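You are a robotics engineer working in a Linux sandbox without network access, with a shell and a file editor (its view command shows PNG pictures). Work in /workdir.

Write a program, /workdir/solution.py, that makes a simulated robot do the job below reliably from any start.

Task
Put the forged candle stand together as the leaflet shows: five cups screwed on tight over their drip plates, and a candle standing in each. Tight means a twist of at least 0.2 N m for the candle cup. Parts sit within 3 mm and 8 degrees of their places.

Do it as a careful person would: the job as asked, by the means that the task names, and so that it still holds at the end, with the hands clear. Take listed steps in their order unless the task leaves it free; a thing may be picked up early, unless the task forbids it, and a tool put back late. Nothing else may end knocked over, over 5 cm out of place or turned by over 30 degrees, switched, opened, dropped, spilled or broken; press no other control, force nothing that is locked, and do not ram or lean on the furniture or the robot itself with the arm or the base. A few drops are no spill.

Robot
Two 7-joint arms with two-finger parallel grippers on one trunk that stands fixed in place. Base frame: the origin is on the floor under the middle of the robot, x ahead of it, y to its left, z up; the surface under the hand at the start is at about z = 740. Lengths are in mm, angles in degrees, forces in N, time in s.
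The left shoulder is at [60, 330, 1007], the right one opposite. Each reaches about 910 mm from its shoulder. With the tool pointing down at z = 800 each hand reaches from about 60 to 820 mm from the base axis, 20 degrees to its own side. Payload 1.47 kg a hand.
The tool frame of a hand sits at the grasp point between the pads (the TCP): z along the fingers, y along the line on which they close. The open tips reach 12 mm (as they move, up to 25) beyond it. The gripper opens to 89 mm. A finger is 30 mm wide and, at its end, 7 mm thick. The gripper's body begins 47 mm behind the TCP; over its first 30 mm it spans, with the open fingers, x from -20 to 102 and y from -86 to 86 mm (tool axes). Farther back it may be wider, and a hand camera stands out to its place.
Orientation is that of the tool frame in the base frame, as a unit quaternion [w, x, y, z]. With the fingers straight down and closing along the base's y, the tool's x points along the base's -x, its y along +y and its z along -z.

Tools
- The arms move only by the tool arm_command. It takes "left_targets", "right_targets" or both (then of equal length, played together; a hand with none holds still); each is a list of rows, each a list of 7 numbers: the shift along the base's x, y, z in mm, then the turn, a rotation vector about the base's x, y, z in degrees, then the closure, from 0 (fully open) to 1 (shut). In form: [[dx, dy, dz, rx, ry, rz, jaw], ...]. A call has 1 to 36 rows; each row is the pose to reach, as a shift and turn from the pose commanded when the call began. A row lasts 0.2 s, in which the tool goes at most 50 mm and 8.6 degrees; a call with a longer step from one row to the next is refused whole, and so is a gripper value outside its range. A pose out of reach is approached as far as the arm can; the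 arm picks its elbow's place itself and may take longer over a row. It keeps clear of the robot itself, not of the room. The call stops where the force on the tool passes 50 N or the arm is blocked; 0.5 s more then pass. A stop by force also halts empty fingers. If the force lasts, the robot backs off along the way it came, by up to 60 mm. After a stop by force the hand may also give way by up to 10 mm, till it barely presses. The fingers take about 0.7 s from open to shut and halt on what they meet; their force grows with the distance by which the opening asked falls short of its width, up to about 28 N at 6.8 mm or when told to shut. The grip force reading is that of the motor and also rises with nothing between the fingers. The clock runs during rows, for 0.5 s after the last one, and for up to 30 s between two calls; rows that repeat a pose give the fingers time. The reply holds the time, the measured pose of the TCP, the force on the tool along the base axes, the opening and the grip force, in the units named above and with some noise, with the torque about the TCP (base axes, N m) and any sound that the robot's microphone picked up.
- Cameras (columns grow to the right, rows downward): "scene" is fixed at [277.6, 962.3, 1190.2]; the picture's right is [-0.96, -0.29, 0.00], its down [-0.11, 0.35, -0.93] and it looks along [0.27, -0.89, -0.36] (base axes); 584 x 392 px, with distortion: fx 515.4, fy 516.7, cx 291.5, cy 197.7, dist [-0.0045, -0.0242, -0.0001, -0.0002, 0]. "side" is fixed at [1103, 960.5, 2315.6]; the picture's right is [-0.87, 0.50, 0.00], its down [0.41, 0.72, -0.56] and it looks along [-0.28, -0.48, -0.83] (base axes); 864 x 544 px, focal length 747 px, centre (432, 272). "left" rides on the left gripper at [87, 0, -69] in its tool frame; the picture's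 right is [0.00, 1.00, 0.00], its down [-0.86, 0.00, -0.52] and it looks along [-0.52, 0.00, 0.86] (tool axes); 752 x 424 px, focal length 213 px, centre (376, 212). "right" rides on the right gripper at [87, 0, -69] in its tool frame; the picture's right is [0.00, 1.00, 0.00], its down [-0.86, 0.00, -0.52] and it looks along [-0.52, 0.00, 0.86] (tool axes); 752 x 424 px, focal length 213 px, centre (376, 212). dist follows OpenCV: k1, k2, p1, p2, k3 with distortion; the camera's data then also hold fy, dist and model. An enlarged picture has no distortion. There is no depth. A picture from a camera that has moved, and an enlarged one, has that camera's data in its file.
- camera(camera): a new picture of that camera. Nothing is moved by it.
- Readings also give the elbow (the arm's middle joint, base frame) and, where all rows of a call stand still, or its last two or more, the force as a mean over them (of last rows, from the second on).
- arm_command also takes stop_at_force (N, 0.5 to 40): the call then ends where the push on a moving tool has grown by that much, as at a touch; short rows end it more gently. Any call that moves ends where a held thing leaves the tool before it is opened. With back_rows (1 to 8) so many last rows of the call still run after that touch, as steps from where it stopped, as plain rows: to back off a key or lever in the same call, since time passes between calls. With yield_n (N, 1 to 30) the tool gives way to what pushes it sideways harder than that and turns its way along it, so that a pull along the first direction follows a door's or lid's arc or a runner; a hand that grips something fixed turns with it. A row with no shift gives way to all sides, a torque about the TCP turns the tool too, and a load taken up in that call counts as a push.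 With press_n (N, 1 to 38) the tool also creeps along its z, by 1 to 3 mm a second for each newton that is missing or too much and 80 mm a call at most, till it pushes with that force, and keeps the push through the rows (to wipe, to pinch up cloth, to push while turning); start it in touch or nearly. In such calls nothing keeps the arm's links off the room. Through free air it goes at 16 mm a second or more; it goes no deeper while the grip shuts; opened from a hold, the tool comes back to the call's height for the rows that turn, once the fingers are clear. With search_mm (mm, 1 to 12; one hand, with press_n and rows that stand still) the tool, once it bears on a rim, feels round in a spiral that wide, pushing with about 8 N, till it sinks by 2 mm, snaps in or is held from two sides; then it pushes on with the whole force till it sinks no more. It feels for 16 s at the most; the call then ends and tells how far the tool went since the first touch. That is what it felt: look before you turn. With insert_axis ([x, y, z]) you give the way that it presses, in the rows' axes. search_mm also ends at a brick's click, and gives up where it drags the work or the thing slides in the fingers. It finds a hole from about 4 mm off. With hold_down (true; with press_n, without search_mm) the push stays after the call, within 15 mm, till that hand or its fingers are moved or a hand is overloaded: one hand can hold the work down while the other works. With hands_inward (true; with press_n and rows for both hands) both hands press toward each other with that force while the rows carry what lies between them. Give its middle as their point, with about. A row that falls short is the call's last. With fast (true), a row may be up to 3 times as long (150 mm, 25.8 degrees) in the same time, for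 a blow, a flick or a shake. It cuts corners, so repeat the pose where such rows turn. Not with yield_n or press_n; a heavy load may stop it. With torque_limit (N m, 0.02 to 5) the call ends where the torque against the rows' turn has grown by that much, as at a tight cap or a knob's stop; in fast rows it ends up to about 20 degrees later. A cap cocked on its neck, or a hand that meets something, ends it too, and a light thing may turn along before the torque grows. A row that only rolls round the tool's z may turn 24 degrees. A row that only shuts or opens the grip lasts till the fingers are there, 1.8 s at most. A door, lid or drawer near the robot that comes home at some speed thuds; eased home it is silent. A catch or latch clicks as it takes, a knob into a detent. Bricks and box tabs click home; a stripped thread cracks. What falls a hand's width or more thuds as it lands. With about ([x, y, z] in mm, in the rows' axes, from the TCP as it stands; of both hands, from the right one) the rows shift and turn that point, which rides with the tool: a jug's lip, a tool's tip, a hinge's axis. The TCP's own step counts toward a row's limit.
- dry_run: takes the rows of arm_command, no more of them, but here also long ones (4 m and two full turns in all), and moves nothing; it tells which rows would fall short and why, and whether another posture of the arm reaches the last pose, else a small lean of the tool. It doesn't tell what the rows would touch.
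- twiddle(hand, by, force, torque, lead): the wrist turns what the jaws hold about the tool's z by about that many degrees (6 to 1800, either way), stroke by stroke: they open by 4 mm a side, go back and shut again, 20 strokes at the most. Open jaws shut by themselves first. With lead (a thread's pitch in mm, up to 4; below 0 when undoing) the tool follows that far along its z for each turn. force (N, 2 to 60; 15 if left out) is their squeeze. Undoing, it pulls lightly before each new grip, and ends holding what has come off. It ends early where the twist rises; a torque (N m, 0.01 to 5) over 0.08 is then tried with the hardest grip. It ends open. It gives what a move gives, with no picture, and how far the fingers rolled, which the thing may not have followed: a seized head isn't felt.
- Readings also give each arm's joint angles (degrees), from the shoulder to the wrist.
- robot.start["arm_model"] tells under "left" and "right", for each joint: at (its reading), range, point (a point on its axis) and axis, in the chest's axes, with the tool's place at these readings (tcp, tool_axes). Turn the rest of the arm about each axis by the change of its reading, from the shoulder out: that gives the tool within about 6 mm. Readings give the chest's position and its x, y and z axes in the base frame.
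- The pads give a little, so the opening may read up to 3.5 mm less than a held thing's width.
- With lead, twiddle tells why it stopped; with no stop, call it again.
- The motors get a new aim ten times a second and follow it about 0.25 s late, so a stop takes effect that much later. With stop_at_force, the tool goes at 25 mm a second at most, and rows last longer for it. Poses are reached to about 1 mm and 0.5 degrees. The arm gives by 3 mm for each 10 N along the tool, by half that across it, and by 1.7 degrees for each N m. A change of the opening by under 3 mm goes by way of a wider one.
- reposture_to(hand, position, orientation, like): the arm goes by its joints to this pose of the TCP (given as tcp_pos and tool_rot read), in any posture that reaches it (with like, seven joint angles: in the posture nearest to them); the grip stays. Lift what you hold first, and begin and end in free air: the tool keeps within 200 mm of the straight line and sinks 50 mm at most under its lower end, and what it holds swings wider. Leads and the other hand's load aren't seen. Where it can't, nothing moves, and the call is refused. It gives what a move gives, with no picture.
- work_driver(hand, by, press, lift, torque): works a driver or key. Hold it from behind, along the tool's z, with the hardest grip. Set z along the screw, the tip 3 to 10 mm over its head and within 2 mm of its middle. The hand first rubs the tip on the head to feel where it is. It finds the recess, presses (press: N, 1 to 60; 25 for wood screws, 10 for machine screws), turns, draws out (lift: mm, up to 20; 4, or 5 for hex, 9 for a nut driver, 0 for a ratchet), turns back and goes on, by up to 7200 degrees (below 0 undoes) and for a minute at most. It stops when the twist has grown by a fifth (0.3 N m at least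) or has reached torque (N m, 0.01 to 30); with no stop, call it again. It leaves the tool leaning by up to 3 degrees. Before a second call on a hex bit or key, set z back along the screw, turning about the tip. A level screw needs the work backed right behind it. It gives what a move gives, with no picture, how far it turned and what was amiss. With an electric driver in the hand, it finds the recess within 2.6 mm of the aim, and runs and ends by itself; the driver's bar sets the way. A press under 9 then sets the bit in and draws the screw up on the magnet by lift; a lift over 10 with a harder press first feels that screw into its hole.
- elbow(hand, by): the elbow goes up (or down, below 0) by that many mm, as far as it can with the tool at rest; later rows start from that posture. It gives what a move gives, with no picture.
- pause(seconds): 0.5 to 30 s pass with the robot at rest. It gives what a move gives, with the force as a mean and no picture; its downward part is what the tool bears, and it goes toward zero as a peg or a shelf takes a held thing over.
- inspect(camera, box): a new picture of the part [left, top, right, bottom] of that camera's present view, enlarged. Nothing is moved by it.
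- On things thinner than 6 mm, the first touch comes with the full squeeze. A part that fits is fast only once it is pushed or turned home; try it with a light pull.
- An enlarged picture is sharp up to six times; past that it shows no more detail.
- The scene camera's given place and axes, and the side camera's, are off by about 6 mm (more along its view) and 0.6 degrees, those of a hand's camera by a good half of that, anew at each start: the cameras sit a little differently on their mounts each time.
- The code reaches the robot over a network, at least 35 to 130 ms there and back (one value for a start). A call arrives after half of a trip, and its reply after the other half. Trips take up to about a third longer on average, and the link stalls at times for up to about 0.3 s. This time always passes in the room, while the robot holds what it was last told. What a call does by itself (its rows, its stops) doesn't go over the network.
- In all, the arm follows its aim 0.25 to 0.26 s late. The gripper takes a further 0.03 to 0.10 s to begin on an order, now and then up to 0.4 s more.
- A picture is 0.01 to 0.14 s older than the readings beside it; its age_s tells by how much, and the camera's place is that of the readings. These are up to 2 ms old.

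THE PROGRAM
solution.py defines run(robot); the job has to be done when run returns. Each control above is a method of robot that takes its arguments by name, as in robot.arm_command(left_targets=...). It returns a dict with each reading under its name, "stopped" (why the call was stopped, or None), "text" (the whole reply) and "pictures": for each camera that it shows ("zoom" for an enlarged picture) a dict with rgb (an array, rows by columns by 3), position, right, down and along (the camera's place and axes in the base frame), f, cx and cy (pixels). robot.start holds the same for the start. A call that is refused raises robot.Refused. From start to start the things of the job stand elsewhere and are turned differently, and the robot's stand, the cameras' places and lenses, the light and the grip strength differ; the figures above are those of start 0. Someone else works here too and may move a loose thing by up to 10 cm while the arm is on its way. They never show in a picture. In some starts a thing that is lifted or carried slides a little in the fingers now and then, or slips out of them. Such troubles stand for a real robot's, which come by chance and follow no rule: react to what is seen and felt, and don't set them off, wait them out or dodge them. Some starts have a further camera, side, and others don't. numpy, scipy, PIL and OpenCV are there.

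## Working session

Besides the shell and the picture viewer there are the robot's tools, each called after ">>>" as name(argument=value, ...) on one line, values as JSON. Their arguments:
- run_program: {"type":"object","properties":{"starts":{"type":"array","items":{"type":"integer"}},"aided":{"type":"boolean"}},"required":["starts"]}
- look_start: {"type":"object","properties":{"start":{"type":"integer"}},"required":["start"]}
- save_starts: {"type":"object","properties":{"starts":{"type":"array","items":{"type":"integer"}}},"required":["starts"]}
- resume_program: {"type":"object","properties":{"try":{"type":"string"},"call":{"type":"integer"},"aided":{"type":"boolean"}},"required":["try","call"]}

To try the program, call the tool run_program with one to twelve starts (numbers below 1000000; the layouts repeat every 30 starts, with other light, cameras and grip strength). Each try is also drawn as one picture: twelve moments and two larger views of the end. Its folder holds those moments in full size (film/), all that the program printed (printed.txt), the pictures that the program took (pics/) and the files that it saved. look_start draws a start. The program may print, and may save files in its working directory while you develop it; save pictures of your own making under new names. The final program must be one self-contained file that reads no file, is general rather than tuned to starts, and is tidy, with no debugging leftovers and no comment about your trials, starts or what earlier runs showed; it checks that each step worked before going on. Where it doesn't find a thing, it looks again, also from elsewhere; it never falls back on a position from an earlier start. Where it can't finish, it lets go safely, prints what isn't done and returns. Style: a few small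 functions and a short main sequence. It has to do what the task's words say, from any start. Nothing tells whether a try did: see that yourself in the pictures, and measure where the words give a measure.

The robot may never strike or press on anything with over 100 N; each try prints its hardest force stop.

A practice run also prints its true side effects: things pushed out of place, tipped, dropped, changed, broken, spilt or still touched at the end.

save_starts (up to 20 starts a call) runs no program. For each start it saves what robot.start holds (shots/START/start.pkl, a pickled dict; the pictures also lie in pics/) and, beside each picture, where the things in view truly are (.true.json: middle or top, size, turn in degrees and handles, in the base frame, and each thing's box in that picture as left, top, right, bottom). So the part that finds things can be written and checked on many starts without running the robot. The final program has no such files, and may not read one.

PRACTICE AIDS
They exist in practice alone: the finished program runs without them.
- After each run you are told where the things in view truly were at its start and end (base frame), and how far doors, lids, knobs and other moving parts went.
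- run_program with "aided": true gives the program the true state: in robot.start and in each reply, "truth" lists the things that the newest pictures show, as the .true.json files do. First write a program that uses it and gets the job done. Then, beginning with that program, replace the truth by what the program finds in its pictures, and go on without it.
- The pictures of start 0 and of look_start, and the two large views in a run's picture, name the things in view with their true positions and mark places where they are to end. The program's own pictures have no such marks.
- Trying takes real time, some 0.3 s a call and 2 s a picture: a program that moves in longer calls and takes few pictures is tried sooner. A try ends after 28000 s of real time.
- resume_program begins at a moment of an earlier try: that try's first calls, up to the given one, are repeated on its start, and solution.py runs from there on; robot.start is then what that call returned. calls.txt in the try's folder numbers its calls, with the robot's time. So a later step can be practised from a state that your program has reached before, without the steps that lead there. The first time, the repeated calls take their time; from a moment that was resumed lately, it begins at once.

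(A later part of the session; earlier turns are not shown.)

```bash
cd /workdir && cat src/e_scene.py
```

```text
# ---------------------------------------------------------------- the scene

LOOKOUTS = [(360, 480, 120, 10), (720, 480, 60, 10), (540, 600, -60, 40), (720, 300, -60, 25),
            (720, 180, 0, 25), (480, 240, 0, 25), (360, 120, 30, 25), (320, 200, -80, 25)]


class Scene:
    """The hands, and what they have seen on the table."""

    def __init__(self, robot):
        self.hands = [Hand(robot, side) for side in ("left", "right")]
        self.stand, self.loose, self.fixed, self.spots = None, [], NOTHING, NOTHING
        self.reserved, self.pending, self.upset = NOTHING, None, False

    def points(self, *without):
        things = [thing for thing in (self.stand, *self.loose) if thing and thing not in without]
        return np.vstack([self.fixed, *(thing.points() for thing in things)])

    def travel(self, hand, goal):
        """Takes the hand to the goal, after the other one has gone out of its way."""
        for other in self.hands:
            if other is not hand and not other.rests():
                other.travel(other.rest, self.points(other.held))
        near_post = self.stand and not self.stand.parts and np.linalg.norm((goal - self.stand.pose)[:2, 3]) < 220
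        hand.travel(goal, self.points(hand.held), bool(near_post and goal[2, 3] < TABLE + 235))

    def look_round(self, hand, offset):
        height = max(1020, self.stand.points()[:, 2].max() + 65 if self.stand else 0)
        views = []
        for x, y, yaw, tilt in LOOKOUTS:
            self.travel(hand, hand.drawn_in(aim((x - offset, y * hand.sign, height), (yaw - offset) * hand.sign, tilt)))
            if hand.width > 12:
                hand.grip(9)
            views.append(hand.look())
        if not hand.mount.any():
            hand.mount = calibrate(views)
        return views

    def map_table(self, views):
        """Notes the fixtures and the table's top. Returns the votes over it."""
        votes = vote(views)
        self.fixed, top = fixtures(votes), table_top(votes)
        self.spots = np.argwhere(ndimage.binary_erosion(top, iterations=20)[::8, ::8]) * 8 * CELL[:2] + CORNER[:2]
        for share in votes.values():
            share[top == 0] = 0
        return votes

    def find_stand(self, views, votes):
        stand, fits = self.stand or Thing("foot", shift(z=TABLE)), []
        for _, pose in guesses("foot", shift(z=TABLE), votes, 3):
            pose, near = pose @ spin(z=heading(stand.pose[:, 0])), nearest_views(views, pose[:3, 3] + 100 * UP)
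            fits.append(fit_turned(stand.edges, pose, near, 9, (4, 2, 0)) if stand.places("long arm")
                        else fit(stand.edges, pose, near, (9, 9, 0, 0, 0, 0), blurs=(4, 2, 0)))
        pose, score = max(fits, key=itemgetter(1), default=(None, 0))
        LOG.append(f"stand {score:.2f}")
        if score > .3:
            self.stand, stand.pose = stand, pose
            erase(votes, stand.points()[stand.points()[:, 2] < TABLE + 30], ("iron", "dark", "white"))
        return score > .3


# ---------------------------------------------------------------- picking up and putting down

TILTS = (0, 15, 25, 35, 45, 55, 65, -15, -25, -35)
Plan = namedtuple("Plan", "hand hold goal")


def pinch(point, yaw, tilt, width, depth):
    """The tool pose that has the point well between the pads, and the fingertips depth under it."""
    inset = depth / (np.cos(np.radians(tilt)) + abs(np.sin(np.radians(tilt))))
    return aim(point, yaw, tilt) @ shift(np.sign(tilt) * max(15.5 - inset, 0), 0, inset - fingertip(width))


def grasps(thing, tilt):
    """The tool poses with this tilt for holding the thing."""
    kind, angle, toward = thing.kind, lean(thing.pose), heading(thing.pose[:, 2])
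    grip = kind.grip if angle < 20 or thing.name == "plate" else .55 * kind.height
    if thing.name in SEATS and angle < 45:
        grip, yaws = kind.grip, heading(thing.pose[:, 0]) + np.array([0, 180])
    elif thing.name in SEATS:               # on its side: by the ends of its hub, over the bar
        grip, yaws = 7 + 30 * np.cos(np.radians(tilt)), [toward + 180 * (tilt > 0)]
    elif 8 < angle < 172:
        yaws = toward + np.arange(0, 360, 90 if thing.name in ("cup", "collar") else 180)
    else:
        yaws = range(0, 360, 15)
    point = apply(thing.pose, (0, 0, grip))
    floor = max(thing.points()[:, 2].min() * thing.fallen, TABLE)
    return [pinch(point, yaw, tilt, kind.width, min(kind.depth, max(point[2] - floor - 2.5, 1.5))) for yaw in yaws]


def backed(tool, distance=60):
    return tool @ shift(z=-distance)


def around(points, pose):
    """The points that an arm working at this pose could meet."""
    return points[(np.linalg.norm(points - pose[:3, 3], axis=1) < 260) | (points[:, 2] > TABLE + 70)]


def effort(hand, tool, width, points, rise):
    """How awkward it is to come to this tool pose and to rise from it; infinite if it cannot be done."""
    if not (hand.reaches(tool) and hand.reaches(shift(z=rise) @ tool)):
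        return np.inf
    room = min(hand.room(pose, width, points) for pose in (tool, backed(tool)))
    mishaps = sum(np.linalg.norm(step_between(pose, tool) * (1, 1, 1, 3, 3, 3)) < 100 for pose in hand.mishaps)
    return np.inf if room < 0 else (1.5 * max(10 - room, 0) + max(abs(hand.stretch(tool) - 430) - 170, 0) / 4
                                    + abs(hand.twist(tool)[0]) / 15 + 5 * hand.rests() + 15 * mishaps)


def ranked(scene, thing, tools, points):
    """Each hand's two easiest of the tool poses, as effort, hand and the thing's pose in the hand."""
    own = thing.points()[np.linalg.norm(thing.points() - tools[0][:3, 3], axis=1) > 45]
    points, best = around(np.r_[points, own], tools[0]), []
    for hand in scene.hands:
        rated = [(effort(hand, tool, thing.kind.width + 18, points, 35), hand, np.linalg.inv(tool) @ thing.pose)
                 for tool in tools]
        best += sorted(rated, key=first)[:2]
    return [entry for entry in best if entry[0] < np.inf]


def alike(name, pose):
    """The poses in which such a thing is as good as at this pose."""
    poses = [pose @ spin(z=yaw) for yaw in range(0, 360, 180 if name in SEATS else 15)]
    if name in REVERSIBLE:
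        poses += [pose @ shift(z=KINDS[name].height) @ spin(x=180) for pose in poses]
    return poses


def plan_carry(scene, thing, place, rise, tilts=TILTS):
    """The easiest way to take the thing to the place, or None."""
    points, best = scene.points(thing), (np.inf, None)
    there = around(points[np.linalg.norm(points[:, :2] - place[:2, 3], axis=1) > 16], place)
    for tilt in tilts:
        for cost, hand, hold in ranked(scene, thing, grasps(thing, tilt), points) if abs(tilt) < best[0] else ():
            for goal in alike(thing.name, place):
                end = goal @ np.linalg.inv(hold)
                if end[2, 2] < -.4 and abs(tilt) + cost < best[0]:
                    total = abs(tilt) + cost + effort(hand, end, thing.kind.width + 14, there, rise)
                    best = min(best, (total, Plan(hand, hold, goal)), key=first)
    return best[1]


def sight(scene, hand, thing, spread):
    """Finds the thing again, near where it was, in an enlarged picture."""
    near = thing.exposed()
    near = near[np.linalg.norm(apply(thing.pose, near[:, :3]) - hand.pose[:3, 3], axis=1) < 230]
    view = hand.look(apply(thing.pose, near[:, :3]))
    pose, score = fit(near, thing.pose, [view], spread, scene.points(thing), blurs=(3, 1, 0), trust=.03)
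    if score < .4:
        raise Trouble(f"the {thing.name} is not where it was")
    thing.pose = pose


def watch(scene, point, slant, distance, away=0):
    """Takes a camera about so far away, to see the point from that distance and slant. Returns its hand."""
    points, rated = scene.points(), []
    for yaw, tilt, more in np.mgrid[0:360:15, 0:51 - slant:25, 0:101:50].reshape(3, -1).T:
        eye = point + apply(spin(z=yaw) @ spin(y=slant), (distance + more) * UP)
        tool = aim(eye, yaw, tilt) @ shift(*-CAMERA[:3, 3])
        rated += [(tilt + more / 5 + abs(np.linalg.norm(step_between(hand.pose, tool)) - away) / 5
                   + effort(hand, tool, hand.width, points, 0), hand, tool) for hand in scene.hands]
    cost, hand, tool = min(rated, key=first)
    if cost == np.inf:
        raise Trouble("no hand can look there")
    scene.travel(hand, tool)
    return hand


def look_down_post(scene):
    """Finds how the flat post is turned; only its top shows that well."""
    stand = scene.stand
    points = apply(stand.pose, POST_TOP[:, :3])
    view = watch(scene, points.mean(0), 0, 135).look(points)
    pose, _ = fit(stud(shift(z=191)), stand.pose, [view], (7, 7, 0, 0, 0, 0), blurs=(1.5, .8, 0))
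    pose, score = fit_turned(POST_TOP[POST_TOP[:, 2] == 178], pose, [view], .5, (.3, 0))
    if score < .4:
        raise Trouble("the post is not where it was")
    stand.pose = pose


def take(scene, hand, thing, hold):
    """Looks at the thing from close by and closes the fingers on it."""
    tool = thing.pose @ np.linalg.inv(hold)
    scene.travel(hand, backed(tool))
    hand.grip(thing.kind.width + 18)
    tilt = 3 * (thing.name == "candle")
    sight(scene, hand, thing, (10, 10, 6, 12, 12, 12) if thing.fallen else (10, 10, 0, tilt, tilt, 8 * (thing.name in SEATS)))
    tool = nudged(tool, step_between(tool, thing.pose @ np.linalg.inv(hold)) * (1, 1, 1, 0, 0, 1), tool[:3, 3])
    hand.move(backed(tool, 40))
    if hand.move(tool, touch=8) and np.linalg.norm(step_between(tool, hand.pose)[:3]) > 3:
        raise Trouble(f"the fingers met something on their way to the {thing.name}")
    hand.grip(0)
    if hand.width < thing.kind.width / 2:
        raise Trouble(f"the fingers missed the {thing.name}")
    hand.held, hand.hold = thing, spin(y=step_between(hold, np.linalg.inv(hand.pose) @ thing.pose)[4]) @ hold


def pick_up(scene, thing, plan):
    take(scene, plan.hand, thing, plan.hold)
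    scene.loose.remove(thing)
    plan.hand.move(shift(z=35) @ plan.hand.pose, pace=12)


def let_go(hand, distance=50):
    hand.held = None
    hand.grip(min(hand.width + 16, 89))
    hand.move(hand.drawn_in(backed(hand.pose, distance)), pace=20)


def check_hold(hand, view):
    """Finds how the held thing sits between the fingers, and tells by how much that differs from before."""
    thing, before = hand.held, hand.pose @ hand.hold
    for spread, blurs in (((7, 1, 7, 3, 12, 2), (2, 1, .4, 0)), ((16, 2, 16, 25, 40, 12), (5, 3, 2, 1, 0))):
        pose, score = fit(thing.edges, before, [view], spread, axes=hand.pose[:3, :3], blurs=blurs, trust=.1 / spread[1])
        if score > .45:
            thing.pose, hand.hold = pose, np.linalg.inv(hand.pose) @ pose
            return abs(step_between(before, pose)).max()
    return np.inf


def unrest(name, pose):
    """How far from standing such a thing ends when it is let go in this pose; infinite if that is unsure."""
    angle = min(lean(pose), 180 - lean(pose)) if name in REVERSIBLE else lean(pose)
    if angle < (6 if name == "candle" else 12):
        return 3 * angle
    return np.inf if name == "plate" else 300 if abs(angle - 90) < 15 else 600 if angle > 168 else np.inf


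def free_spots(scene, thing):
    """Spots on the table within easy reach, the roomy and near ones first."""
    spots = scene.spots[scene.spots[:, 0] > 290]
    reach = np.min([np.linalg.norm(spots - hand.shoulder[:2], axis=1) for hand in scene.hands], 0)
    way = np.linalg.norm(spots - thing.pose[:2, 3], axis=1)
    space = cKDTree(np.r_[scene.points(thing), scene.reserved][:, :2]).query(spots)[0]
    cost = way + 6 * np.maximum(120 - space, 0)
    return spots[[index for index in np.argsort(cost) if 340 < reach[index] < 640 and way[index] > 50]]


def plan_landing(scene, thing, holds):
    """The best way to set the thing on a free spot, with one of the holds (effort, hand, hold), or None."""
    points, spots = scene.points(thing), free_spots(scene, thing)[:100:7]
    taken = cKDTree(np.r_[points, scene.reserved][:, :2])
    ways = [(cost + abs(tilt) / 3 + unrest(thing.name, aim(UP, 0, tilt) @ hold), hand, hold, tilt)
            for cost, hand, hold in holds for tilt in TILTS]
    for _, hand, hold, tilt in sorted((way for way in ways if way[0] < np.inf), key=first):
        rated = [(np.inf, None)]
        for yaw in range(0, 360, 30):
            pose = aim(UP, yaw, tilt) @ hold
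            body = apply(pose, thinned(thing.outline, 8))
            for index, spot in enumerate(spots):
                offset = np.r_[spot - body.mean(0)[:2], TABLE - apply(pose, thing.outline)[:, 2].min()]
                goal, space = shift(*offset) @ pose, taken.query((body + offset)[:, :2])[0].min()
                if space > 25 and index < min(rated, key=first)[0]:
                    rated.append((index + max(60 - space, 0) + effort(hand, goal @ np.linalg.inv(hold), thing.kind.width + 16,
                                                                       around(points, goal), 30), goal))
        cost, goal = min(rated, key=first)
        if cost < np.inf:
            return Plan(hand, hold, goal)
    return None


def put_down(scene, hand, goal):
    """Sets the held thing on the table."""
    def tool(height):
        return shift(z=height) @ goal @ np.linalg.inv(hand.hold)
    thing = hand.held
    scene.travel(hand, tool(35))
    check_hold(hand, hand.look(thing.points()))
    hand.move(tool(35), tool(22))
    hand.move(tool(-8), touch=3)
    let_go(hand)
    upright = shift(*apply(goal, (0, 0, thing.kind.height / 2))[:2], TABLE) @ spin(z=heading(goal[:, 0]))
    scene.loose.append(Thing(thing.name, upright) if unrest(thing.name, goal) < 100 else Thing(thing.name, goal, True))


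def park(scene, thing):
    """Moves the thing to a free spot, and stands it up as far as one move can; tells whether a hand could."""
    points = scene.points(thing)
    plan = plan_landing(scene, thing, [(cost + abs(tilt) / 3, hand, hold) for tilt in TILTS
                                       for cost, hand, hold in ranked(scene, thing, grasps(thing, tilt), points)])
    if plan:
        pick_up(scene, thing, plan)
        put_down(scene, plan.hand, plan.goal)
    return plan is not None


def free_hands(scene):
    """Sets down what a hand still holds, and takes both hands to rest."""
    for hand in scene.hands:
        rise = 40
        if hand.held and np.linalg.norm((hand.held.pose - scene.stand.pose)[:2, 3]) < 20:
            rise = max(rise, TABLE + 225 - hand.held.points()[:, 2].min())
        if not hand.rests():
            hand.move(hand.drawn_in(shift(z=rise if scene.stand else max(1040 - hand.pose[2, 3], 0)) @ hand.pose), pace=15)
        if hand.held:
            check_hold(hand, hand.look(hand.held.points()))
            plan = plan_landing(scene, hand.held, [(0, hand, hand.hold)])
            if not plan:
                raise Trouble(f"no place to set the {hand.held.name} down")
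            put_down(scene, hand, plan.goal)
    for hand in scene.hands:
        if scene.stand and not hand.rests():
            try:
                hand.travel(hand.rest, scene.points())
            except Trouble:                 # wound up: go by the joints, high over everything
                hand.move(hand.drawn_in(shift(z=max(1150 - hand.pose[2, 3], 0)) @ hand.pose))
                hand.unwind(shift(z=90) @ hand.rest)
        hand.unwind(hand.rest)


# ---------------------------------------------------------------- sliding

def glide(start, end, pace):
    step = step_between(start, end)
    count = int(max(np.linalg.norm(step[:3]), 2.5 * abs(step[5])) / pace) + 1
    return [nudged(start, step * part, start[:3, 3]) for part in np.arange(1, count + 1) / count]


def plan_slide(scene, thing, options, ends, claim):
    """The cheapest slide to one of the ends (cost, pose): its plan, the area it needs and the things in that area.

    The claim, in the thing's own axes, is an area round its end in which nothing else should stand.
    """
    others = [other for other in (scene.stand, *scene.loose) if other is not thing]
    plots = [thinned(points * (1, 1, 0), 5) for points in (scene.fixed, *(other.points() for other in others))]
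    owner = np.repeat(np.arange(len(plots)), [len(plot) for plot in plots])
    fees = np.array([3000] + [{"foot": 3000, "plate": 1500, "candle": 1500}.get(other.name, 300 if other.name in SEATS else 100)
                              for other in others])
    outline, plots, rated = thinned(thing.outline * (1, 1, 0), 12), np.vstack(plots), []
    for cost, end in ends:
        swept = np.vstack([apply(pose, outline) for pose in glide(thing.pose, end, 20)]) * (1, 1, 0)
        area = np.r_[swept, apply(end, claim) * (1, 1, 0)]
        close = cKDTree(area).query(plots, distance_upper_bound=14)[0] < 14
        close[owner == 0] = cKDTree(swept).query(plots[owner == 0], distance_upper_bound=10)[0] < 10
        hit = np.unique(owner[close])
        rated.append((cost + fees[hit].sum(), end, area, [others[index - 1] for index in hit if fees[index] < 1000]))
    holds = sorted(((tilt + cost, hand, hold) for tilt, tools in options
                    for cost, hand, hold in ranked(scene, thing, tools, scene.points(thing))), key=first)
    for _, end, area, blockers in sorted(rated, key=first)[:60]:
        points = scene.points(thing, *blockers)
        for _, hand, hold in holds:
            if all(effort(hand, pose @ np.linalg.inv(hold), 30, points, 0) < np.inf for pose in glide(thing.pose, end, 60)[::-1]):
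                return Plan(hand, hold, end), area, blockers
    raise Trouble(f"no way to slide the {thing.name} within reach")


def slide(scene, thing, options, ends, claim):
    """Clears the way, then draws the thing over the table."""
    plan, area, blockers = plan_slide(scene, thing, options, ends, claim)
    hand, reserved = plan.hand, scene.reserved
    scene.reserved = np.r_[reserved, area]
    while blockers:
        moved = next((blocker for blocker in blockers if park(scene, blocker)), None)
        if not moved:
            raise Trouble(f"the {blockers[0].name} is in the way of the {thing.name}")
        blockers.remove(moved)
    scene.reserved = reserved
    take(scene, hand, thing, plan.hold)
    try:
        hand.move(*(pose @ np.linalg.inv(hand.hold) for pose in glide(thing.pose, plan.goal, 10)))
    finally:
        thing.pose = shift(*thing.pose[:2, 3], TABLE) @ spin(z=heading(thing.pose[:, 0]))
        let_go(hand)
    sight(scene, hand, thing, (12, 12, 0, 0, 0, 12 * (thing.name in SEATS)))


def bring_foot_in(scene):
    """Slides the foot to where both hands can work straight down on all five seats."""
    foot = scene.stand
    spots = np.mgrid[-170:171:10, -170:171:10, 0:1].reshape(3, -1).T
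    across = np.sort(abs(spots[:, :2]), 1)[:, 0]
    claim = spots[(np.linalg.norm(spots, axis=1) < 100) | (across < 55) & (np.hypot(spots[:, 0] / 170, spots[:, 1] / 140) < 1)]
    ends = []
    for x, y in np.mgrid[380:520:20, -140:141:20].reshape(2, -1).T:
        far = max(np.hypot(x - hand.shoulder[0], y - hand.shoulder[1]) for hand in scene.hands)
        ends += [(max(far - 520, 0) + abs(x - 450) / 4 + abs(turn), shift(x, y, TABLE) @ spin(z=heading(foot.pose[:, 0]) + turn))
                 for turn in (0, 30, -30, 60, -60) if far < 560]
    options = [(-tilt / 2, [backed(aim(apply(foot.pose, (0, 0, foot.kind.height - 50 / np.cos(np.radians(tilt)))),
                                       heading(foot.pose[:, 0]) + yaw, tilt), 10) for yaw in range(0, 360, 90)])
               for tilt in (55, 45)]        # held any higher, it would tip
    slide(scene, foot, options, ends, claim)
    look_down_post(scene)
    scene.reserved = apply(foot.pose, claim)


def bring_arm_in(scene, arm):
    """Slides an arm by one of its seats until a hand can take it by the hub."""
    span, rise = SEATS[arm.name]
    options = [(tilt, [pinch(apply(arm.pose, (x, 0, rise - 2)), yaw, tilt, 24, 10) for yaw in range(0, 360, 15)])
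               for x in (span, -span) for tilt in TILTS[:6]]
    ends = []
    for x, y, turn in np.mgrid[-210:1:30, -120:121:30, -60:61:20].reshape(3, -1).T:
        moved = Thing(arm.name, nudged(arm.pose, np.array([x, y, 0, 0, 0, turn]), arm.pose[:3, 3]))
        if any(hand.reaches(shift(15, 0, 40) @ tool) for hand in scene.hands
               for tilt in (0, 25, 35) for tool in grasps(moved, tilt)):
            ends.append((np.hypot(x, y) / 2 + abs(turn), moved.pose))
    slide(scene, arm, options, ends, np.mgrid[-20:21:10, -50:51:10, 0:1].reshape(3, -1).T)
```

```bash
cd /workdir && cat src/f_job.py dev/tail.py dev/stress.py dev/lib.py
```

```text
# ---------------------------------------------------------------- the job

TORQUE = .4                                 # N m; tight is 0.2 or more
ON_SEAT = {"plate": 0, "cup": 1.5, "candle": 14}


def seats(stand):
    """The five seats in the stand's axes, the highest first."""
    found = [shift(z=190)]
    for name, (span, rise) in reversed(SEATS.items()):
        arm = (stand.places(name) or [spin(z=90 * (name == "short arm"))])[0]
        found += [shift(*apply(arm, (x, 0, 0))[:2], STACK[name] + rise) for x in (span, -span)]
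    return found


def to_do(stand):
    """The parts that the stand still lacks, with their places, in the leaflet's order."""
    steps = [(name, shift(z=height) @ spin(z=90 * (name == "short arm"))) for name, height in STACK.items()]
    steps += [(name, shift(z=height) @ seat) for name, height in ON_SEAT.items()
              for seat in seats(stand)[::-1 if name == "candle" else 1]]
    return [step for step in steps if not stand.has(*step)]


def entry_height(name):
    """How far over its place a part first meets the post, stud or cup that guides it."""
    return KINDS["foot"].height - STACK[name] if name in STACK else {"plate": 10, "cup": 8.5, "candle": 21.5}[name]


def fetch(scene, name, place):
    """Picks up such a part in a way that suits its place; first brings it within reach if need be."""
    goal = scene.stand.pose @ place
    lowest = shift(z=max(entry_height(name) - KINDS[name].grip - 52, 0)) @ goal
    for _ in range(5):
        things = sorted((thing for thing in scene.loose if thing.name == name),
                        key=lambda thing: np.linalg.norm(thing.pose[:2, 3] - goal[:2, 3]))
        if not things:
            raise Trouble(f"no {name} in sight")
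        for thing in things:
            rise = goal[2, 3] + entry_height(name) + 25 - lowest[2, 3]
            plan = lean(thing.pose) < 20 and plan_carry(scene, thing, lowest, rise, (0,) if name == "cup" else TILTS)
            if plan:
                pick_up(scene, thing, plan)
                return plan.hand, place @ np.linalg.inv(lowest) @ plan.goal
        if not any(park(scene, thing) for thing in things):
            if name not in SEATS:
                break
            bring_arm_in(scene, things[0])
    raise Trouble(f"no hand can take the {name}")


def line_up(scene, hand, place):
    """Holds the part over its place and looks at both. Returns the place as seen."""
    thing, stand = hand.held, scene.stand
    entry, seen = entry_height(thing.name), stand.pose
    depth = {"plate": 15, "cup": 4.5, "candle": 3}.get(thing.name, 40)
    offset = stand.edges[:, :3] - apply(place, (0, 0, thing.kind.height * (place[2, 2] < 0))) - entry * UP
    guide = stand.edges[(np.linalg.norm(offset[:, :2], axis=1) < 28) & (offset[:, 2] > -depth)]
    for _ in range(3):
        goal = seen @ place
        hover = backed(shift(z=entry) @ goal @ np.linalg.inv(hand.hold), max(28, .8 * thing.kind.width))
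        if np.linalg.norm(hover[:3, 3] - hand.pose[:3, 3]) > 70:
            scene.travel(hand, hover)
        else:
            hand.move(hover)
        held = thing.points()
        view = hand.look(np.r_[held[np.linalg.norm(held - hand.pose[:3, 3], axis=1) < 75], apply(seen, guide[:, :3])])
        change = check_hold(hand, view)
        if change > 15:
            raise Trouble(f"the {thing.name} has moved in the fingers")
        seen, score = fit(stand.edges if thing.name in STACK else guide, seen, [view], (10, 10, 0, 0, 0, 0),
                          thing.points(), blurs=(3, 1, .4, 0), trust=.05)
        if thing.name == "cup":             # the plate may lie a little off the stud's middle
            seen, _ = fit(stud(shift(z=-ON_SEAT["cup"]) @ place), seen, [view], (1.8, 1.8, 0, 0, 0, 0), blurs=(.4, 0), trust=.05)
        if score < .35:
            raise Trouble("the stand is not where it was")
        if max(change, np.linalg.norm((seen @ place - goal)[:3, 3])) < 4:
            break
    return seen @ place


def lower(scene, hand, place):
    """Lowers the held part over its guide, as far as the hand can follow it."""
    name = hand.held.name
    entry = entry_height(name)
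    for offset in (0, 0, 0, .7, -.7, 0):    # the camera is least sure along its own direction
        tool = line_up(scene, hand, place) @ np.linalg.inv(hand.hold) @ shift(offset)
        top = apply(np.linalg.inv(tool), scene.stand.pose[:3, 3] + KINDS["foot"].height * UP)
        end = max((top[2] + 42) / tool[2, 2], -1) if name in STACK else -2
        for height in (entry + 12, entry + 3):
            hand.move(shift(z=height) @ tool)
        for _ in range(4):
            hand.move(shift(z=end) @ tool, touch=15 if name in STACK else 5)
            x, y, left = step_between(tool, hand.pose)[:3]
            LOG.append(f"lower {name}: entry {entry} end {end:.1f} left {left:.1f} miss {step_between(tool, hand.pose)} F {hand.force}")
            if left < max(end, 0) + {"plate": 2, "cup": 5.5, "candle": 8}.get(name, 4):
                return
            if name not in STACK or left > entry - 8:
                break
            tool = shift(*(x, y) + hand.force[:2] / 4) @ tool       # caught on the post, whose push shows the way
            hand.move(shift(z=left + 4) @ tool)
        hand.move(shift(z=entry + 20) @ tool, pace=15)
    raise Trouble(f"the {name} does not go on")


def screw(hand):
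    """Turns the cup between the fingers until it is tight, and lets go."""
    cup, hand.held = hand.held, None
    if lean(hand.pose) < 178.5:
        hand.grip(cup.kind.width + 12)
        hand.move(aim((*cup.pose[:2, 3], hand.pose[2, 3]), heading(hand.pose[:, 1]) + 90))
    for _ in range(4):
        text = hand.call("twiddle", hand=hand.side, by=1440, lead=1, torque=TORQUE)["text"]
        LOG.append("twiddle " + text.split("]]")[-1].replace("\n", " | ") + f" z {hand.pose[2, 3]:.1f}")
        hand.jaw = float(1 - hand.width / 89)
        if "torque asked for" in text or "no room" in text:
            break
    let_go(hand, 40)
    hand.roll_back()
    if "torque asked for" not in text:
        raise Trouble("the cup does not get tight")


def confirm(scene, name, place):
    """Looks, from a second side if need be, whether such a part sits on the place, and records that."""
    stand, edges = scene.stand, Thing(name, place).exposed()
    others = [part for part in stand.parts if part[1] is not place]
    stand.load(others)
    goal, blockers = stand.pose @ place, stand.points()
    stand.load([*others, (name, place)])
    points, tilt = apply(goal, edges[:, :3]), 10 * (name == "plate") + 4 * (name in SEATS or name == "candle")
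    for away in (0, 100):
        hand = watch(scene, points.mean(0), 40, 170, away)
        if hand.width < 30:
            hand.grip(50)
        view = hand.look(points)
        pose, score = fit(edges, goal, [view], (5, 5, 12, tilt, tilt, 6 * (name in SEATS)), blockers, blurs=(3, 1, 0), trust=.05)
        off = step_between(goal, pose)
        LOG.append(f"confirm {name}: score {score:.2f} off {off}")
        if score > .45 and off[2] < (6 if name in ("cup", "candle") else 3) and lean(pose) < 6:
            stand.load([*others, (name, place @ spin(z=off[5]) if name in SEATS else place)])
            return True
    stand.load(others)
    return False


def mount(scene, name, place):
    """Puts one part on its place and checks that it sits there."""
    hand, held_place = fetch(scene, name, place)
    scene.pending = name, place
    lower(scene, hand, held_place)
    if name == "cup":
        screw(hand)
    else:
        let_go(hand, 40)
    if not confirm(scene, name, place):
        raise Trouble(f"the {name} does not sit on its place")
    scene.pending = None


def review(scene):
    """Checks the stand: the part last handled may have gone on after all, and a plate or candle may have come off."""
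    stand = scene.stand
    if scene.pending and confirm(scene, *scene.pending) and scene.pending[0] == "cup":
        cup = Thing("cup", stand.pose @ scene.pending[1])
        _, hand, hold = min(ranked(scene, cup, grasps(cup, 0), scene.fixed), key=first)
        take(scene, hand, cup, hold)
        screw(hand)
    scene.pending = None
    for name, place in stand.parts:
        if name == "candle" or name == "plate" and not stand.has("cup", place):
            confirm(scene, name, place)


def survey(scene):
    """Finds the stand and all that is not yet on it; looks again from elsewhere if something is missing."""
    views, seen = [], False
    for offset in (0, 40):
        views += [view for hand in scene.hands for view in scene.look_round(hand, offset)]
        votes = scene.map_table(views)
        seen = scene.find_stand(views, votes)
        if seen:
            if not scene.stand.places("long arm"):
                look_down_post(scene)
            review(scene)
            wanted = Counter(name for name, _ in to_do(scene.stand))
            scene.loose = search(views, votes, wanted, [scene.stand], scene.upset or offset > 0)
            if len(scene.loose) == sum(wanted.values()):
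                break
    if not seen:
        raise Trouble("the foot is not in sight")


def assemble(scene):
    """Puts on all that the stand lacks, then checks it."""
    if not scene.stand.parts:
        bring_foot_in(scene)
    while to_do(scene.stand):
        mount(scene, *to_do(scene.stand)[0])
    review(scene)
    if to_do(scene.stand):
        raise Trouble("a candle has come off")


def run(robot):
    scene, most, setbacks = Scene(robot), 0, 0
    while setbacks < 6:
        try:
            free_hands(scene)
            survey(scene)
            assemble(scene)
            break
        except Trouble as trouble:
            print("Trouble:", trouble)
            LOG.append(f"TROUBLE {trouble}")
            scene.upset = True
            for hand in scene.hands:
                hand.mishaps.append(hand.pose)
            done = len(scene.stand.parts) if scene.stand else 0
            most, setbacks = max(most, done), 0 if done > most else setbacks + 1
    try:
        free_hands(scene)
    except Trouble as trouble:
        print("Trouble:", trouble)
    lacking = [name for name, _ in to_do(scene.stand)] if scene.stand else ["everything"]
    print("Not done: " + ", ".join(lacking) if lacking else "The candle stand is together.")

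# ---- development harness
import os as _os, time as _time, pickle as _pickle, traceback as _tb
np.set_printoptions(suppress=True,precision=1,linewidth=250)
class _Log(list):
    clock=0; calls=0; pics=0
    def append(s,x):
        if isinstance(x,str): open('log.txt','a').write(f'[{s.clock:.0f}s c{s.calls}] {x}\n')
LOG=_Log()
class _Robot:
    def __init__(s,r): s.r=r; s.start=r.start; s.Refused=r.Refused
    def __getattr__(s,k):
        def f(**kw):
            r=getattr(s.r,k)(**kw); LOG.calls+=1; LOG.clock=r.get('clock',LOG.clock)
            if r.get('pictures'): LOG.pics+=1; LOG.truth=r.get('truth')
            if k=='arm_command':
                side='left' if 'left_targets' in kw else 'right'; rows=kw[side+'_targets']
                extra=' | '.join(l for l in r['text'].split('\n') if not l.startswith(('left_','right_','chest','clock','stops so far')) and 'joints allow' not in l)
                open('moves.txt','a').write(f"[{LOG.clock:.0f}s c{LOG.calls}] {side} n={len(rows)} {np.array(rows[-1])} -> {r[side+'_tcp_pos']} w={r[side+'_grip_width']} F={r[side+'_contact_force']} T={r[side+'_wrist_torque']} q={np.round(r[side+'_joint angles']).astype(int)} {extra}\n")
                if extra and 'as much as was asked' not in extra: LOG.append('NOTE '+extra[:200])
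            return r
        return f
_fit=fit
def fit(edges,pose,views,spread,blockers=NOTHING,**kw):
    p,sc=_fit(edges,pose,views,spread,blockers,**kw)
    import sys; who=sys._getframe(1).f_code.co_name
    if len(views)==1 and who!='<genexpr>':
        v=views[0]; n=len(_os.listdir('fits'))//2
        LOG.append(f'  fit#{n} {who} {sc:.2f} at {p[:3,3]} moved {step_between(pose,p)}')
        im=(255*(v.rgb/255.)**.7).astype('u1')
        for u in v.pixel(visible(edges,p,v,blockers)[0]): cv2.circle(im,tuple((u*8).round().astype(int).tolist()),8,(0,255,0),-1,cv2.LINE_AA,3)
        cv2.putText(im,f'{n} {who} {sc:.2f}',(5,25),0,.9,(255,0,0),2); cv2.imwrite(f'fits/{n:03d}.jpg',im[...,::-1])
        d=dict(v.__dict__,fields={},rgb=cv2.imencode('.jpg',v.rgb,[1,97])[1])
        _pickle.dump((who,edges.astype('f4'),pose,d,spread,blockers[np.linalg.norm(blockers-v.eye,axis=1)<300].astype('f4'),kw,p,sc,getattr(LOG,'truth',None)),open(f'fits/{n:03d}.pkl','wb'))
    return p,sc
_ft=fit_turned
def fit_turned(e,p,v,*a):
    r=_ft(e,p,v,*a)
    if len(v)==1: LOG.append(f'  turned {r[1]:.2f} yaw {heading(r[0][:,0]):.1f}')
    return r
def _wrap(name,text):
    f=globals()[name]
    def g(*a,**k):
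        LOG.append(name+' '+text(*a,**k)); return f(*a,**k)
    globals()[name]=g
def _tool(p): return f'{p[:3,3]} yaw {wrap(heading(p[:3,1])+90):.0f} tilt {180-lean(p):.0f}'
_wrap('take',lambda sc,h,t,hold:f'{t.name} {h.side} '+_tool(t.pose@np.linalg.inv(hold)))
_wrap('put_down',lambda sc,h,g:f'{h.held.name} at {g[:3,3]} lean {lean(g):.0f} '+_tool(g@np.linalg.inv(h.hold)))
def _state(sc): return dict(stand=sc.stand and (sc.stand.pose,sc.stand.parts),loose=[(t.name,t.pose,t.fallen) for t in sc.loose],fixed=sc.fixed,spots=sc.spots,reserved=sc.reserved,pending=sc.pending,hands=[(h.mount,h.bias,h.lag,h.jaw) for h in sc.hands])
def restore(sc,f):
    d=_pickle.load(open(f,'rb')); sc.stand=Thing('foot',d['stand'][0]); sc.stand.load(d['stand'][1])
    sc.loose=[Thing(*a) for a in d['loose']]; sc.fixed,sc.spots,sc.reserved,sc.pending=d['fixed'],d['spots'],d['reserved'],d.get('pending')
    for h,v in zip(sc.hands,d['hands']): h.mount,h.bias,h.lag,h.jaw=v
def _save(sc,*a):
    _pickle.dump(_state(sc),open(f'state_{LOG.calls}.pkl','wb')); return f'{a[0] if a else ""} cpu {_time.process_time():.0f}'
for _n in ('mount','bring_foot_in','free_hands'): _wrap(_n,_save)
def resumed(robot,run,call):
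    LOG.calls=call; r=robot.pause(seconds=.5); lens=_pickle.load(open('/workdir/shots/0/start.pkl','rb'))['pictures']; robot.start=dict(r,pictures=lens)
    sc=Scene(robot); restore(sc,f'/workdir/runs/{run}/state_{call}.pkl')
    for h in sc.hands: h.read(r)
    return sc
_vote=vote
def vote(views):
    _pickle.dump([dict(v.__dict__,fields={},truth=getattr(LOG,'truth',None)) for v in views],open(f'views_{LOG.calls}.pkl','wb')); return _vote(views)
_search=search
def search(views,votes,wanted,known,upset):
    F=_search(views,votes,wanted,known,upset); low=sorted(F,key=lambda t:t.score-t.fallen)[:max(2,sum(t.fallen for t in F))]
    LOG.append(f'found {len(F)} of {sum(wanted.values())} lacking {dict(wanted-Counter(t.name for t in F))} lowest '+'; '.join(f'{t.name} {t.pose[:3,3].round().astype(int)} {lean(t.pose):.0f} {t.score:.2f}'+'*'*t.fallen for t in low)); return F
_run=run
def run(robot):
    _os.makedirs('fits',exist_ok=True)
    try: globals().get('experiment',_run)(_Robot(robot))
    except Exception: LOG.append('CRASH '+' | '.join(l.strip() for l in _tb.format_exc().split('\n') if l.startswith(('  File',)) or l[:1].isalpha() or l[:1]=='<')[-400:].replace('File "solution.py", ','')); print('crash')
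    import resource; LOG.append(f'end cpu {_time.process_time():.0f} rss {resource.getrusage(0).ru_maxrss//1024}')

STRESS=.25
_send=Hand.send; _rng=np.random.default_rng(int(_time.time()*1000)%2**31+_os.getpid()); _drops=[]
def send(h,steps,**o):
    if h.held and h.held.name!='foot' and len(steps)>=8 and not o and h.held.pose[2,3]>TABLE+20 and _rng.random()<STRESS and len(_drops)<6:
        k=int(_rng.integers(1,min(len(steps),12)+1)); _drops.append(k); name=h.held.name
        rows=[[*map(float,s),1. if i<k-1 else max(1-(h.width+30)/89,0)] for i,s in enumerate(steps[:k+1])]
        h.read(h.robot.arm_command(**{h.side+'_targets':rows})); LOG.append(f'DROP {name} row {k} of {len(steps)} at {h.pose[:3,3]}')
        h.read(h.robot.arm_command(**{h.side+'_targets':[[0,0,0,0,0,0,1.]]}))
        return _send(h,[np.zeros(6)])
    return _send(h,steps,**o)
Hand.send=send
_fh=free_hands; _fails=[]
def free_hands(sc):
    _fails.append((len(sc.stand.parts) if sc.stand else 0,len(_drops)))
    if _fails.count(_fails[-1])>3: raise RuntimeError('given up')
    return _fh(sc)
import glob,pickle,os,sys,time; sys.path.insert(0,"/workdir/dev")
exec(''.join(open(f).read() for f in sorted(glob.glob('/workdir/src/[a-y]_*.py'))))
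np.set_printoptions(suppress=True,precision=2,linewidth=200)
NAMES={'candle stand foot':'foot','twisted sleeve':'sleeve','long scrolled arm':'long arm','short scrolled arm':'short arm','brass collar':'collar','bright spindle':'spindle','drip plate':'plate','candle':'candle'}
def load(s,key='a'):
    f=sorted(glob.glob(f'/workdir/runs/*_start{s}/survey.pkl'))[-1]; S=pickle.load(open(f,'rb')); c=f.replace('survey','mount2')
    if not os.path.exists(c): pickle.dump({k:calibrate([View(p,np.zeros(6),9) for p in S['a'][k]]) for k in('left','right')},open(c,'wb'))
    M=pickle.load(open(c,'rb'))
    if key not in S: return None,None
    return [View(p,M[k],p.get('width',9)) for k in M for p in S[key][k]],S[key]['truth']
def draw(v,edges,pose,blockers=np.zeros((0,3)),im=None,col=(0,255,0)):
    if im is None: im=(255*(v.rgb/255.)**.7).astype('u1')
    for u in v.pixel(visible(edges,pose,v,blockers)[0]): cv2.circle(im,tuple((u*8).round().astype(int).tolist()),7,col,-1,cv2.LINE_AA,3)
    return im
def sheet(ims,cols=2,sc=1.,f='/tmp/m.png'):
    W,H=int(752*sc),int(424*sc); o=[]
    for i in ims:
        k=min(W/i.shape[1],H/i.shape[0]); i=cv2.resize(i,None,fx=k,fy=k,interpolation=cv2.INTER_AREA)[:H,:W]; c=np.zeros((H,W,3),'u1'); c[:i.shape[0],:i.shape[1]]=i; o.append(c)
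    while len(o)%cols: o.append(o[0]*0)
    cv2.imwrite(f,np.vstack([np.hstack(o[i:i+cols]) for i in range(0,len(o),cols)])[...,::-1])
LOG=[]
def getfit(run,n):
    who,edges,pose,d,spread,blockers,kw,p,sc,truth=pickle.load(open(glob.glob(f'/workdir/runs/{run}')[0]+f'/fits/{n:03d}.pkl','rb'))
    v=View.__new__(View); v.__dict__=dict(d,rgb=cv2.imdecode(d['rgb'],1)); return edges.astype(float),pose,v,spread,blockers,kw,p,sc,truth
def getviews(f):
    out=[]
    for d in pickle.load(open(f,'rb')): v=View.__new__(View); v.__dict__=d; out.append(v)
    return out
def rectify(v,pose,R,k,g=.7):
    y,x=np.mgrid[R:-R:-1/k,-R:R:1/k]; return cv2.remap((255*(v.rgb/255.)**g).astype('u1'),v.pixel(apply(pose,np.dstack([x,y,0*x]))),None,2)
class _Fake:
    start=pickle.load(open('/workdir/shots/0/start.pkl','rb'))
def getscene(run,c=None):
    fs=sorted(glob.glob(f'/workdir/runs/{run}/state_*.pkl'),key=lambda f:int(f.split('_')[-1][:-4]))
    f=[g for g in fs if c is None or int(g.split('_')[-1][:-4])<=c][-1]; d=pickle.load(open(f,'rb')); sc=Scene(_Fake)
    sc.stand=Thing('foot',d['stand'][0]); sc.stand.load(d['stand'][1]); sc.loose=[Thing(*a) for a in d['loose']]
    sc.fixed,sc.spots,sc.reserved,sc.pending=d['fixed'],d['spots'],d['reserved'],d.get('pending')
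    for h in sc.hands: h.pose=h.rest
    return sc
def topview(sc,extra=(),k=.9):
    im=np.full((int(900*k),int(1300*k),3),255,'u1')
    def put(P,col):
        for x,y in P[:,:2]: cv2.circle(im,(int((700-y)*k),int((1050-x)*k)),1,col,-1)
    put(sc.spots,(200,200,200)); put(sc.fixed,(200,120,0)); put(sc.stand.points(),(0,0,0))
    for t in sc.loose: put(t.points(),(0,0,255))
    for P in extra: put(P,(255,0,0))
    return im
```

```bash
cd /workdir && python3 dev/sum.py 031_start29 | cut -c1-220; cat dev/fs.py dev/vv.py dev/ed.py dev/build.sh; ls runs | tail -12; ls runs/031_start7
```

```text
## 031_start29 [1372s c632] end cpu 433 rss 331
   [c47] TROUBLE the fingers missed the cup
   [c86] found 20 of 20 spindle [871 387 740] 0 1.00
   [c94] DROP cup row 7 of 10 at [ 516.9 -332.1 843.3]
   [c135] found 20 of 20 
   [c177] lower long arm: entry 115 end 46.7 left 110.0 
   [c199] lower collar: entry 99 end 28.1 left 65.7 
   [c201] lower collar: entry 99 end 28.1 left 65.7 
   [c203] lower collar: entry 99 end 28.1 left 65.2 
   [c205] lower collar: entry 99 end 28.1 left 64.9 
   [c212] lower collar: entry 99 end 27.8 left 63.2 
   [c214] lower collar: entry 99 end 27.8 left 63.3 
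   [c216] lower collar: entry 99 end 27.8 left 63.4 
   [c218] lower collar: entry 99 end 27.8 left 63.5 
   [c225] lower collar: entry 99 end 27.7 left 64.5 
   [c227] lower collar: entry 99 end 27.7 left 64.5 
   [c229] lower collar: entry 99 end 27.7 left 64.6 
   [c231] lower collar: entry 99 end 27.7 left 64.5 
   [c238] lower collar: entry 99 end 27.6 left 63.2 
   [c240] lower collar: entry 99 end 27.6 left 62.1 
   [c242] lower collar: entry 99 end 27.6 left 62.2 
   [c244] lower collar: entry 99 end 27.6 left 62.3 
   [c273] lower short arm: entry 73 end -1.0 left 36.5 
   [c288] DROP spindle row 7 of 20 at [698.5 231.3 906.5]
   [c359] DROP plate row 2 of 12 at [ 640.8 -157.6 893.8]
   [c413] TROUBLE the plate has moved in the fingers
   [c464] found 15 of 15 plate [418 285 739] 4 1.47*; 
   [c523] DROP plate row 3 of 14 at [ 699.4 -203.1 841.1]
   [c574] found 12 of 12 plate [ 725 -245 747] 3 1.20*; 
   [c581] TROUBLE the fingers missed the plate
   [c626] found 12 of 12 plate [ 721 -217 748] 0 1.26*
   [c632] TROUBLE the fingers missed the plate
   [c632] CRASH Traceback (most recent call last): | line 1396, in run | line 1307, in run | line 1414, in free_hands | RuntimeError: given up
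   low: look_ 1.03#2cup sight 0.45#48plat check 0.42#49plat line_ 0.36#28coll confi 0.07#39spin turns
import sys,glob,cv2,numpy as np
run=sys.argv[1]; d=glob.glob(f'/workdir/runs/{run}')[0]; cols=int(sys.argv[2]); ims=[]
ids=[k for a in sys.argv[3:] for k in (range(int(a.split('-')[0]),int(a.split('-')[1])+1) if '-' in a else [int(a)])]
W=min(1500//cols,752); H=W*424//752
for k in ids: ims.append(cv2.resize(cv2.imread(f'{d}/fits/{k:03d}.jpg'),(W,H),interpolation=cv2.INTER_AREA))
while len(ims)%cols: ims.append(ims[0]*0)
cv2.imwrite('/tmp/m.png',np.vstack([np.hstack(ims[i:i+cols]) for i in range(0,len(ims),cols)]))
"""draw the colour votes of saved views: RUN:CALL ..."""
exec(open('/workdir/dev/lib.py').read())
COL=dict(table=(200,180,140),iron=(60,70,140),wax=(255,255,150),brown=(120,70,30),copper=(255,100,30),brass=(200,200,0),white=(255,255,255),dark=(0,0,0))
ims=[]
for a in sys.argv[1:]:
    run,c=a.split(':'); V=getviews(f'/workdir/runs/{run}/views_{c}.pkl'); votes=vote(V); top=table_top(votes); fx=fixtures(votes)
    for lev in (0,2):
        im=sum(votes[k][...,lev,None]*np.array(COL[k]) for k in COL).astype('u1').copy()
        im[top&~ndimage.binary_erosion(top)]=(0,255,0)
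        ij=np.round((fx[:,:2]-CORNER[:2])/3).astype(int).clip(0,(339,529)); im[ij[:,0][::7],ij[:,1][::7]]=(255,0,255)
        ims.append(cv2.resize(im[::-1,::-1],None,fx=1.45,fy=1.45,interpolation=cv2.INTER_NEAREST))
cv2.imwrite('/tmp/m.png',np.vstack([np.hstack(ims[i:i+2]) for i in range(0,len(ims),2)])[...,::-1])
def edit(f,*pairs):
    f='/workdir/'+f; s=open(f).read()
    for a,b in pairs:
        if isinstance(a,tuple):
            i=s.index(a[0]); j=s.index(a[1],i) if a[1] else len(s); s=s[:i]+b+s[j:]
        else:
            assert a in s,(f,a); s=s.replace(a,b)
    open(f,'w').write(s)
cd /workdir; cat src/[a-y]_*.py dev/tail.py $1 > solution.py; python3 -m py_compile solution.py
029_start0
029_start1
030_start10
030_start18
031_start13
031_start24
031_start25
031_start26
031_start27
031_start28
031_start29
031_start7
calls.txt
film
film.png
fits
log.txt
moves.txt
pics
printed.txt
solution.py
state_0.pkl
state_104.pkl
state_149.pkl
state_160.pkl
state_201.pkl
state_208.pkl
state_247.pkl
state_41.pkl
state_66.pkl
state_84.pkl
views_142.pkl
views_199.pkl
views_245.pkl
views_39.pkl
```

```bash
cd /workdir && sed -n '/c102\]/,$p' runs/031_start7/log.txt | cut -c1-200 | head -50; python3 dev/fs.py 031_start7 3 16-24
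```

```text
[220s c102] DROP long arm row 3 of 17 at [723.2 205.  868.7]
[222s c104] TROUBLE the long arm left the fingers
[222s c104] free_hands  cpu 45
[289s c142] stand 0.89
[298s c144]   fit#13 look_down_post 1.11 at [423.7 -21.3 740. ] moved [-0.4 -0.4  0.   0.   0.   0. ]
[298s c144]   turned 0.96 yaw -13.5
[304s c147]   fit#14 confirm 0.05 at [421.9 -21.2 822.8] moved [-1.8  0.  -3.2 -0.2 -0.1 -0.9]
[304s c147] confirm long arm: score 0.05 off [-1.8  0.  -3.2 -0.2 -0.1 -0.9]
[309s c149]   fit#15 confirm -0.04 at [422.6 -24.4 822.7] moved [-1.  -3.2 -3.3 -0.5  0.2  2.7]
[309s c149] confirm long arm: score -0.04 off [-1.  -3.2 -3.3 -0.5  0.2  2.7]
[309s c149] found 19 of 19 lacking {} lowest long arm [790 251 754] 90 0.81*; candle [396 357 745] 0 0.92
[309s c149] mount long arm cpu 117
[309s c149] take long arm left [776.4 385.1 772.1] yaw 45 tilt 15
[349s c153]   fit#16 sight 0.58 at [789.3 250.2 754.5] moved [-0.3 -1.2  0.  -1.5  1.5  0.2]
[360s c160]   fit#17 sight 0.19 at [704.6 372.7 740. ] moved [ 3.7  1.3  0.   0.   0.  -2. ]
[360s c160] TROUBLE the long arm is not where it was
[360s c160] free_hands  cpu 121
[427s c199] stand 0.89
[436s c201]   fit#18 look_down_post 1.21 at [423.5 -20.9 740. ] moved [-0.4 -0.   0.   0.   0.   0. ]
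[436s c201]   turned 1.30 yaw -13.6
[436s c201] found 19 of 19 lacking {} lowest long arm [701 373 755] 90 0.85*; cup [ 645 -401  741] 0 1.28*
[436s c201] mount long arm cpu 195
[436s c201] take long arm left [734.1 389.2 768.6] yaw 26 tilt 0
[476s c205]   fit#19 sight 0.54 at [701.3 373.  756.1] moved [ 0.5 -0.1  1.3 -0.2  0.8  0.1]
[480s c208] TROUBLE the fingers missed the long arm
[480s c208] free_hands  cpu 196
[544s c245] stand 0.88
[554s c247]   fit#20 look_down_post 1.11 at [423.3 -21.1 740. ] moved [-0.7 -0.2  0.   0.   0.   0. ]
[554s c247]   turned 0.98 yaw -13.5
[554s c247] found 19 of 19 lacking {} lowest long arm [701 373 754] 89 0.83*; candle [397 358 746] 1 0.88*
[554s c247] mount long arm cpu 275
[554s c247] take long arm left [734.  389.1 768.9] yaw 26 tilt 0
[593s c251]   fit#21 sight 0.54 at [700.8 373.  755.3] moved [ 0.1  0.1  0.9 -0.3  0.6 -0.1]
[598s c254] TROUBLE the fingers missed the long arm
[598s c254] CRASH Traceback (most recent call last): | line 1396, in run | line 1307, in run | line 1414, in free_hands | RuntimeError: given up
[598s c254] end cpu 276 rss 322[ WARN:0@0.098] global loadsave.cpp:275 findDecoder imread_('/workdir/runs/031_start7/fits/022.jpg'): can't open/read file: check file path/integrity
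Traceback (most recent call last):
  File "/workdir/dev/fs.py", line 5, in <module>
    for k in ids: ims.append(cv2.resize(cv2.imread(f'{d}/fits/{k:03d}.jpg'),(W,H),interpolation=cv2.INTER_AREA))
                             ~~~~~~~~~~^^^^^^^^^^^^^^^^^^^^^^^^^^^^^^^^^^^^^^^^^^^^^^^^^^^^^^^^^^^^^^^^^^^^^^^^
cv2.error: OpenCV(4.12.0) /io/opencv/modules/imgproc/src/resize.cpp:4208: error: (-215:Assertion failed) !ssize.empty() in function 'resize'
```

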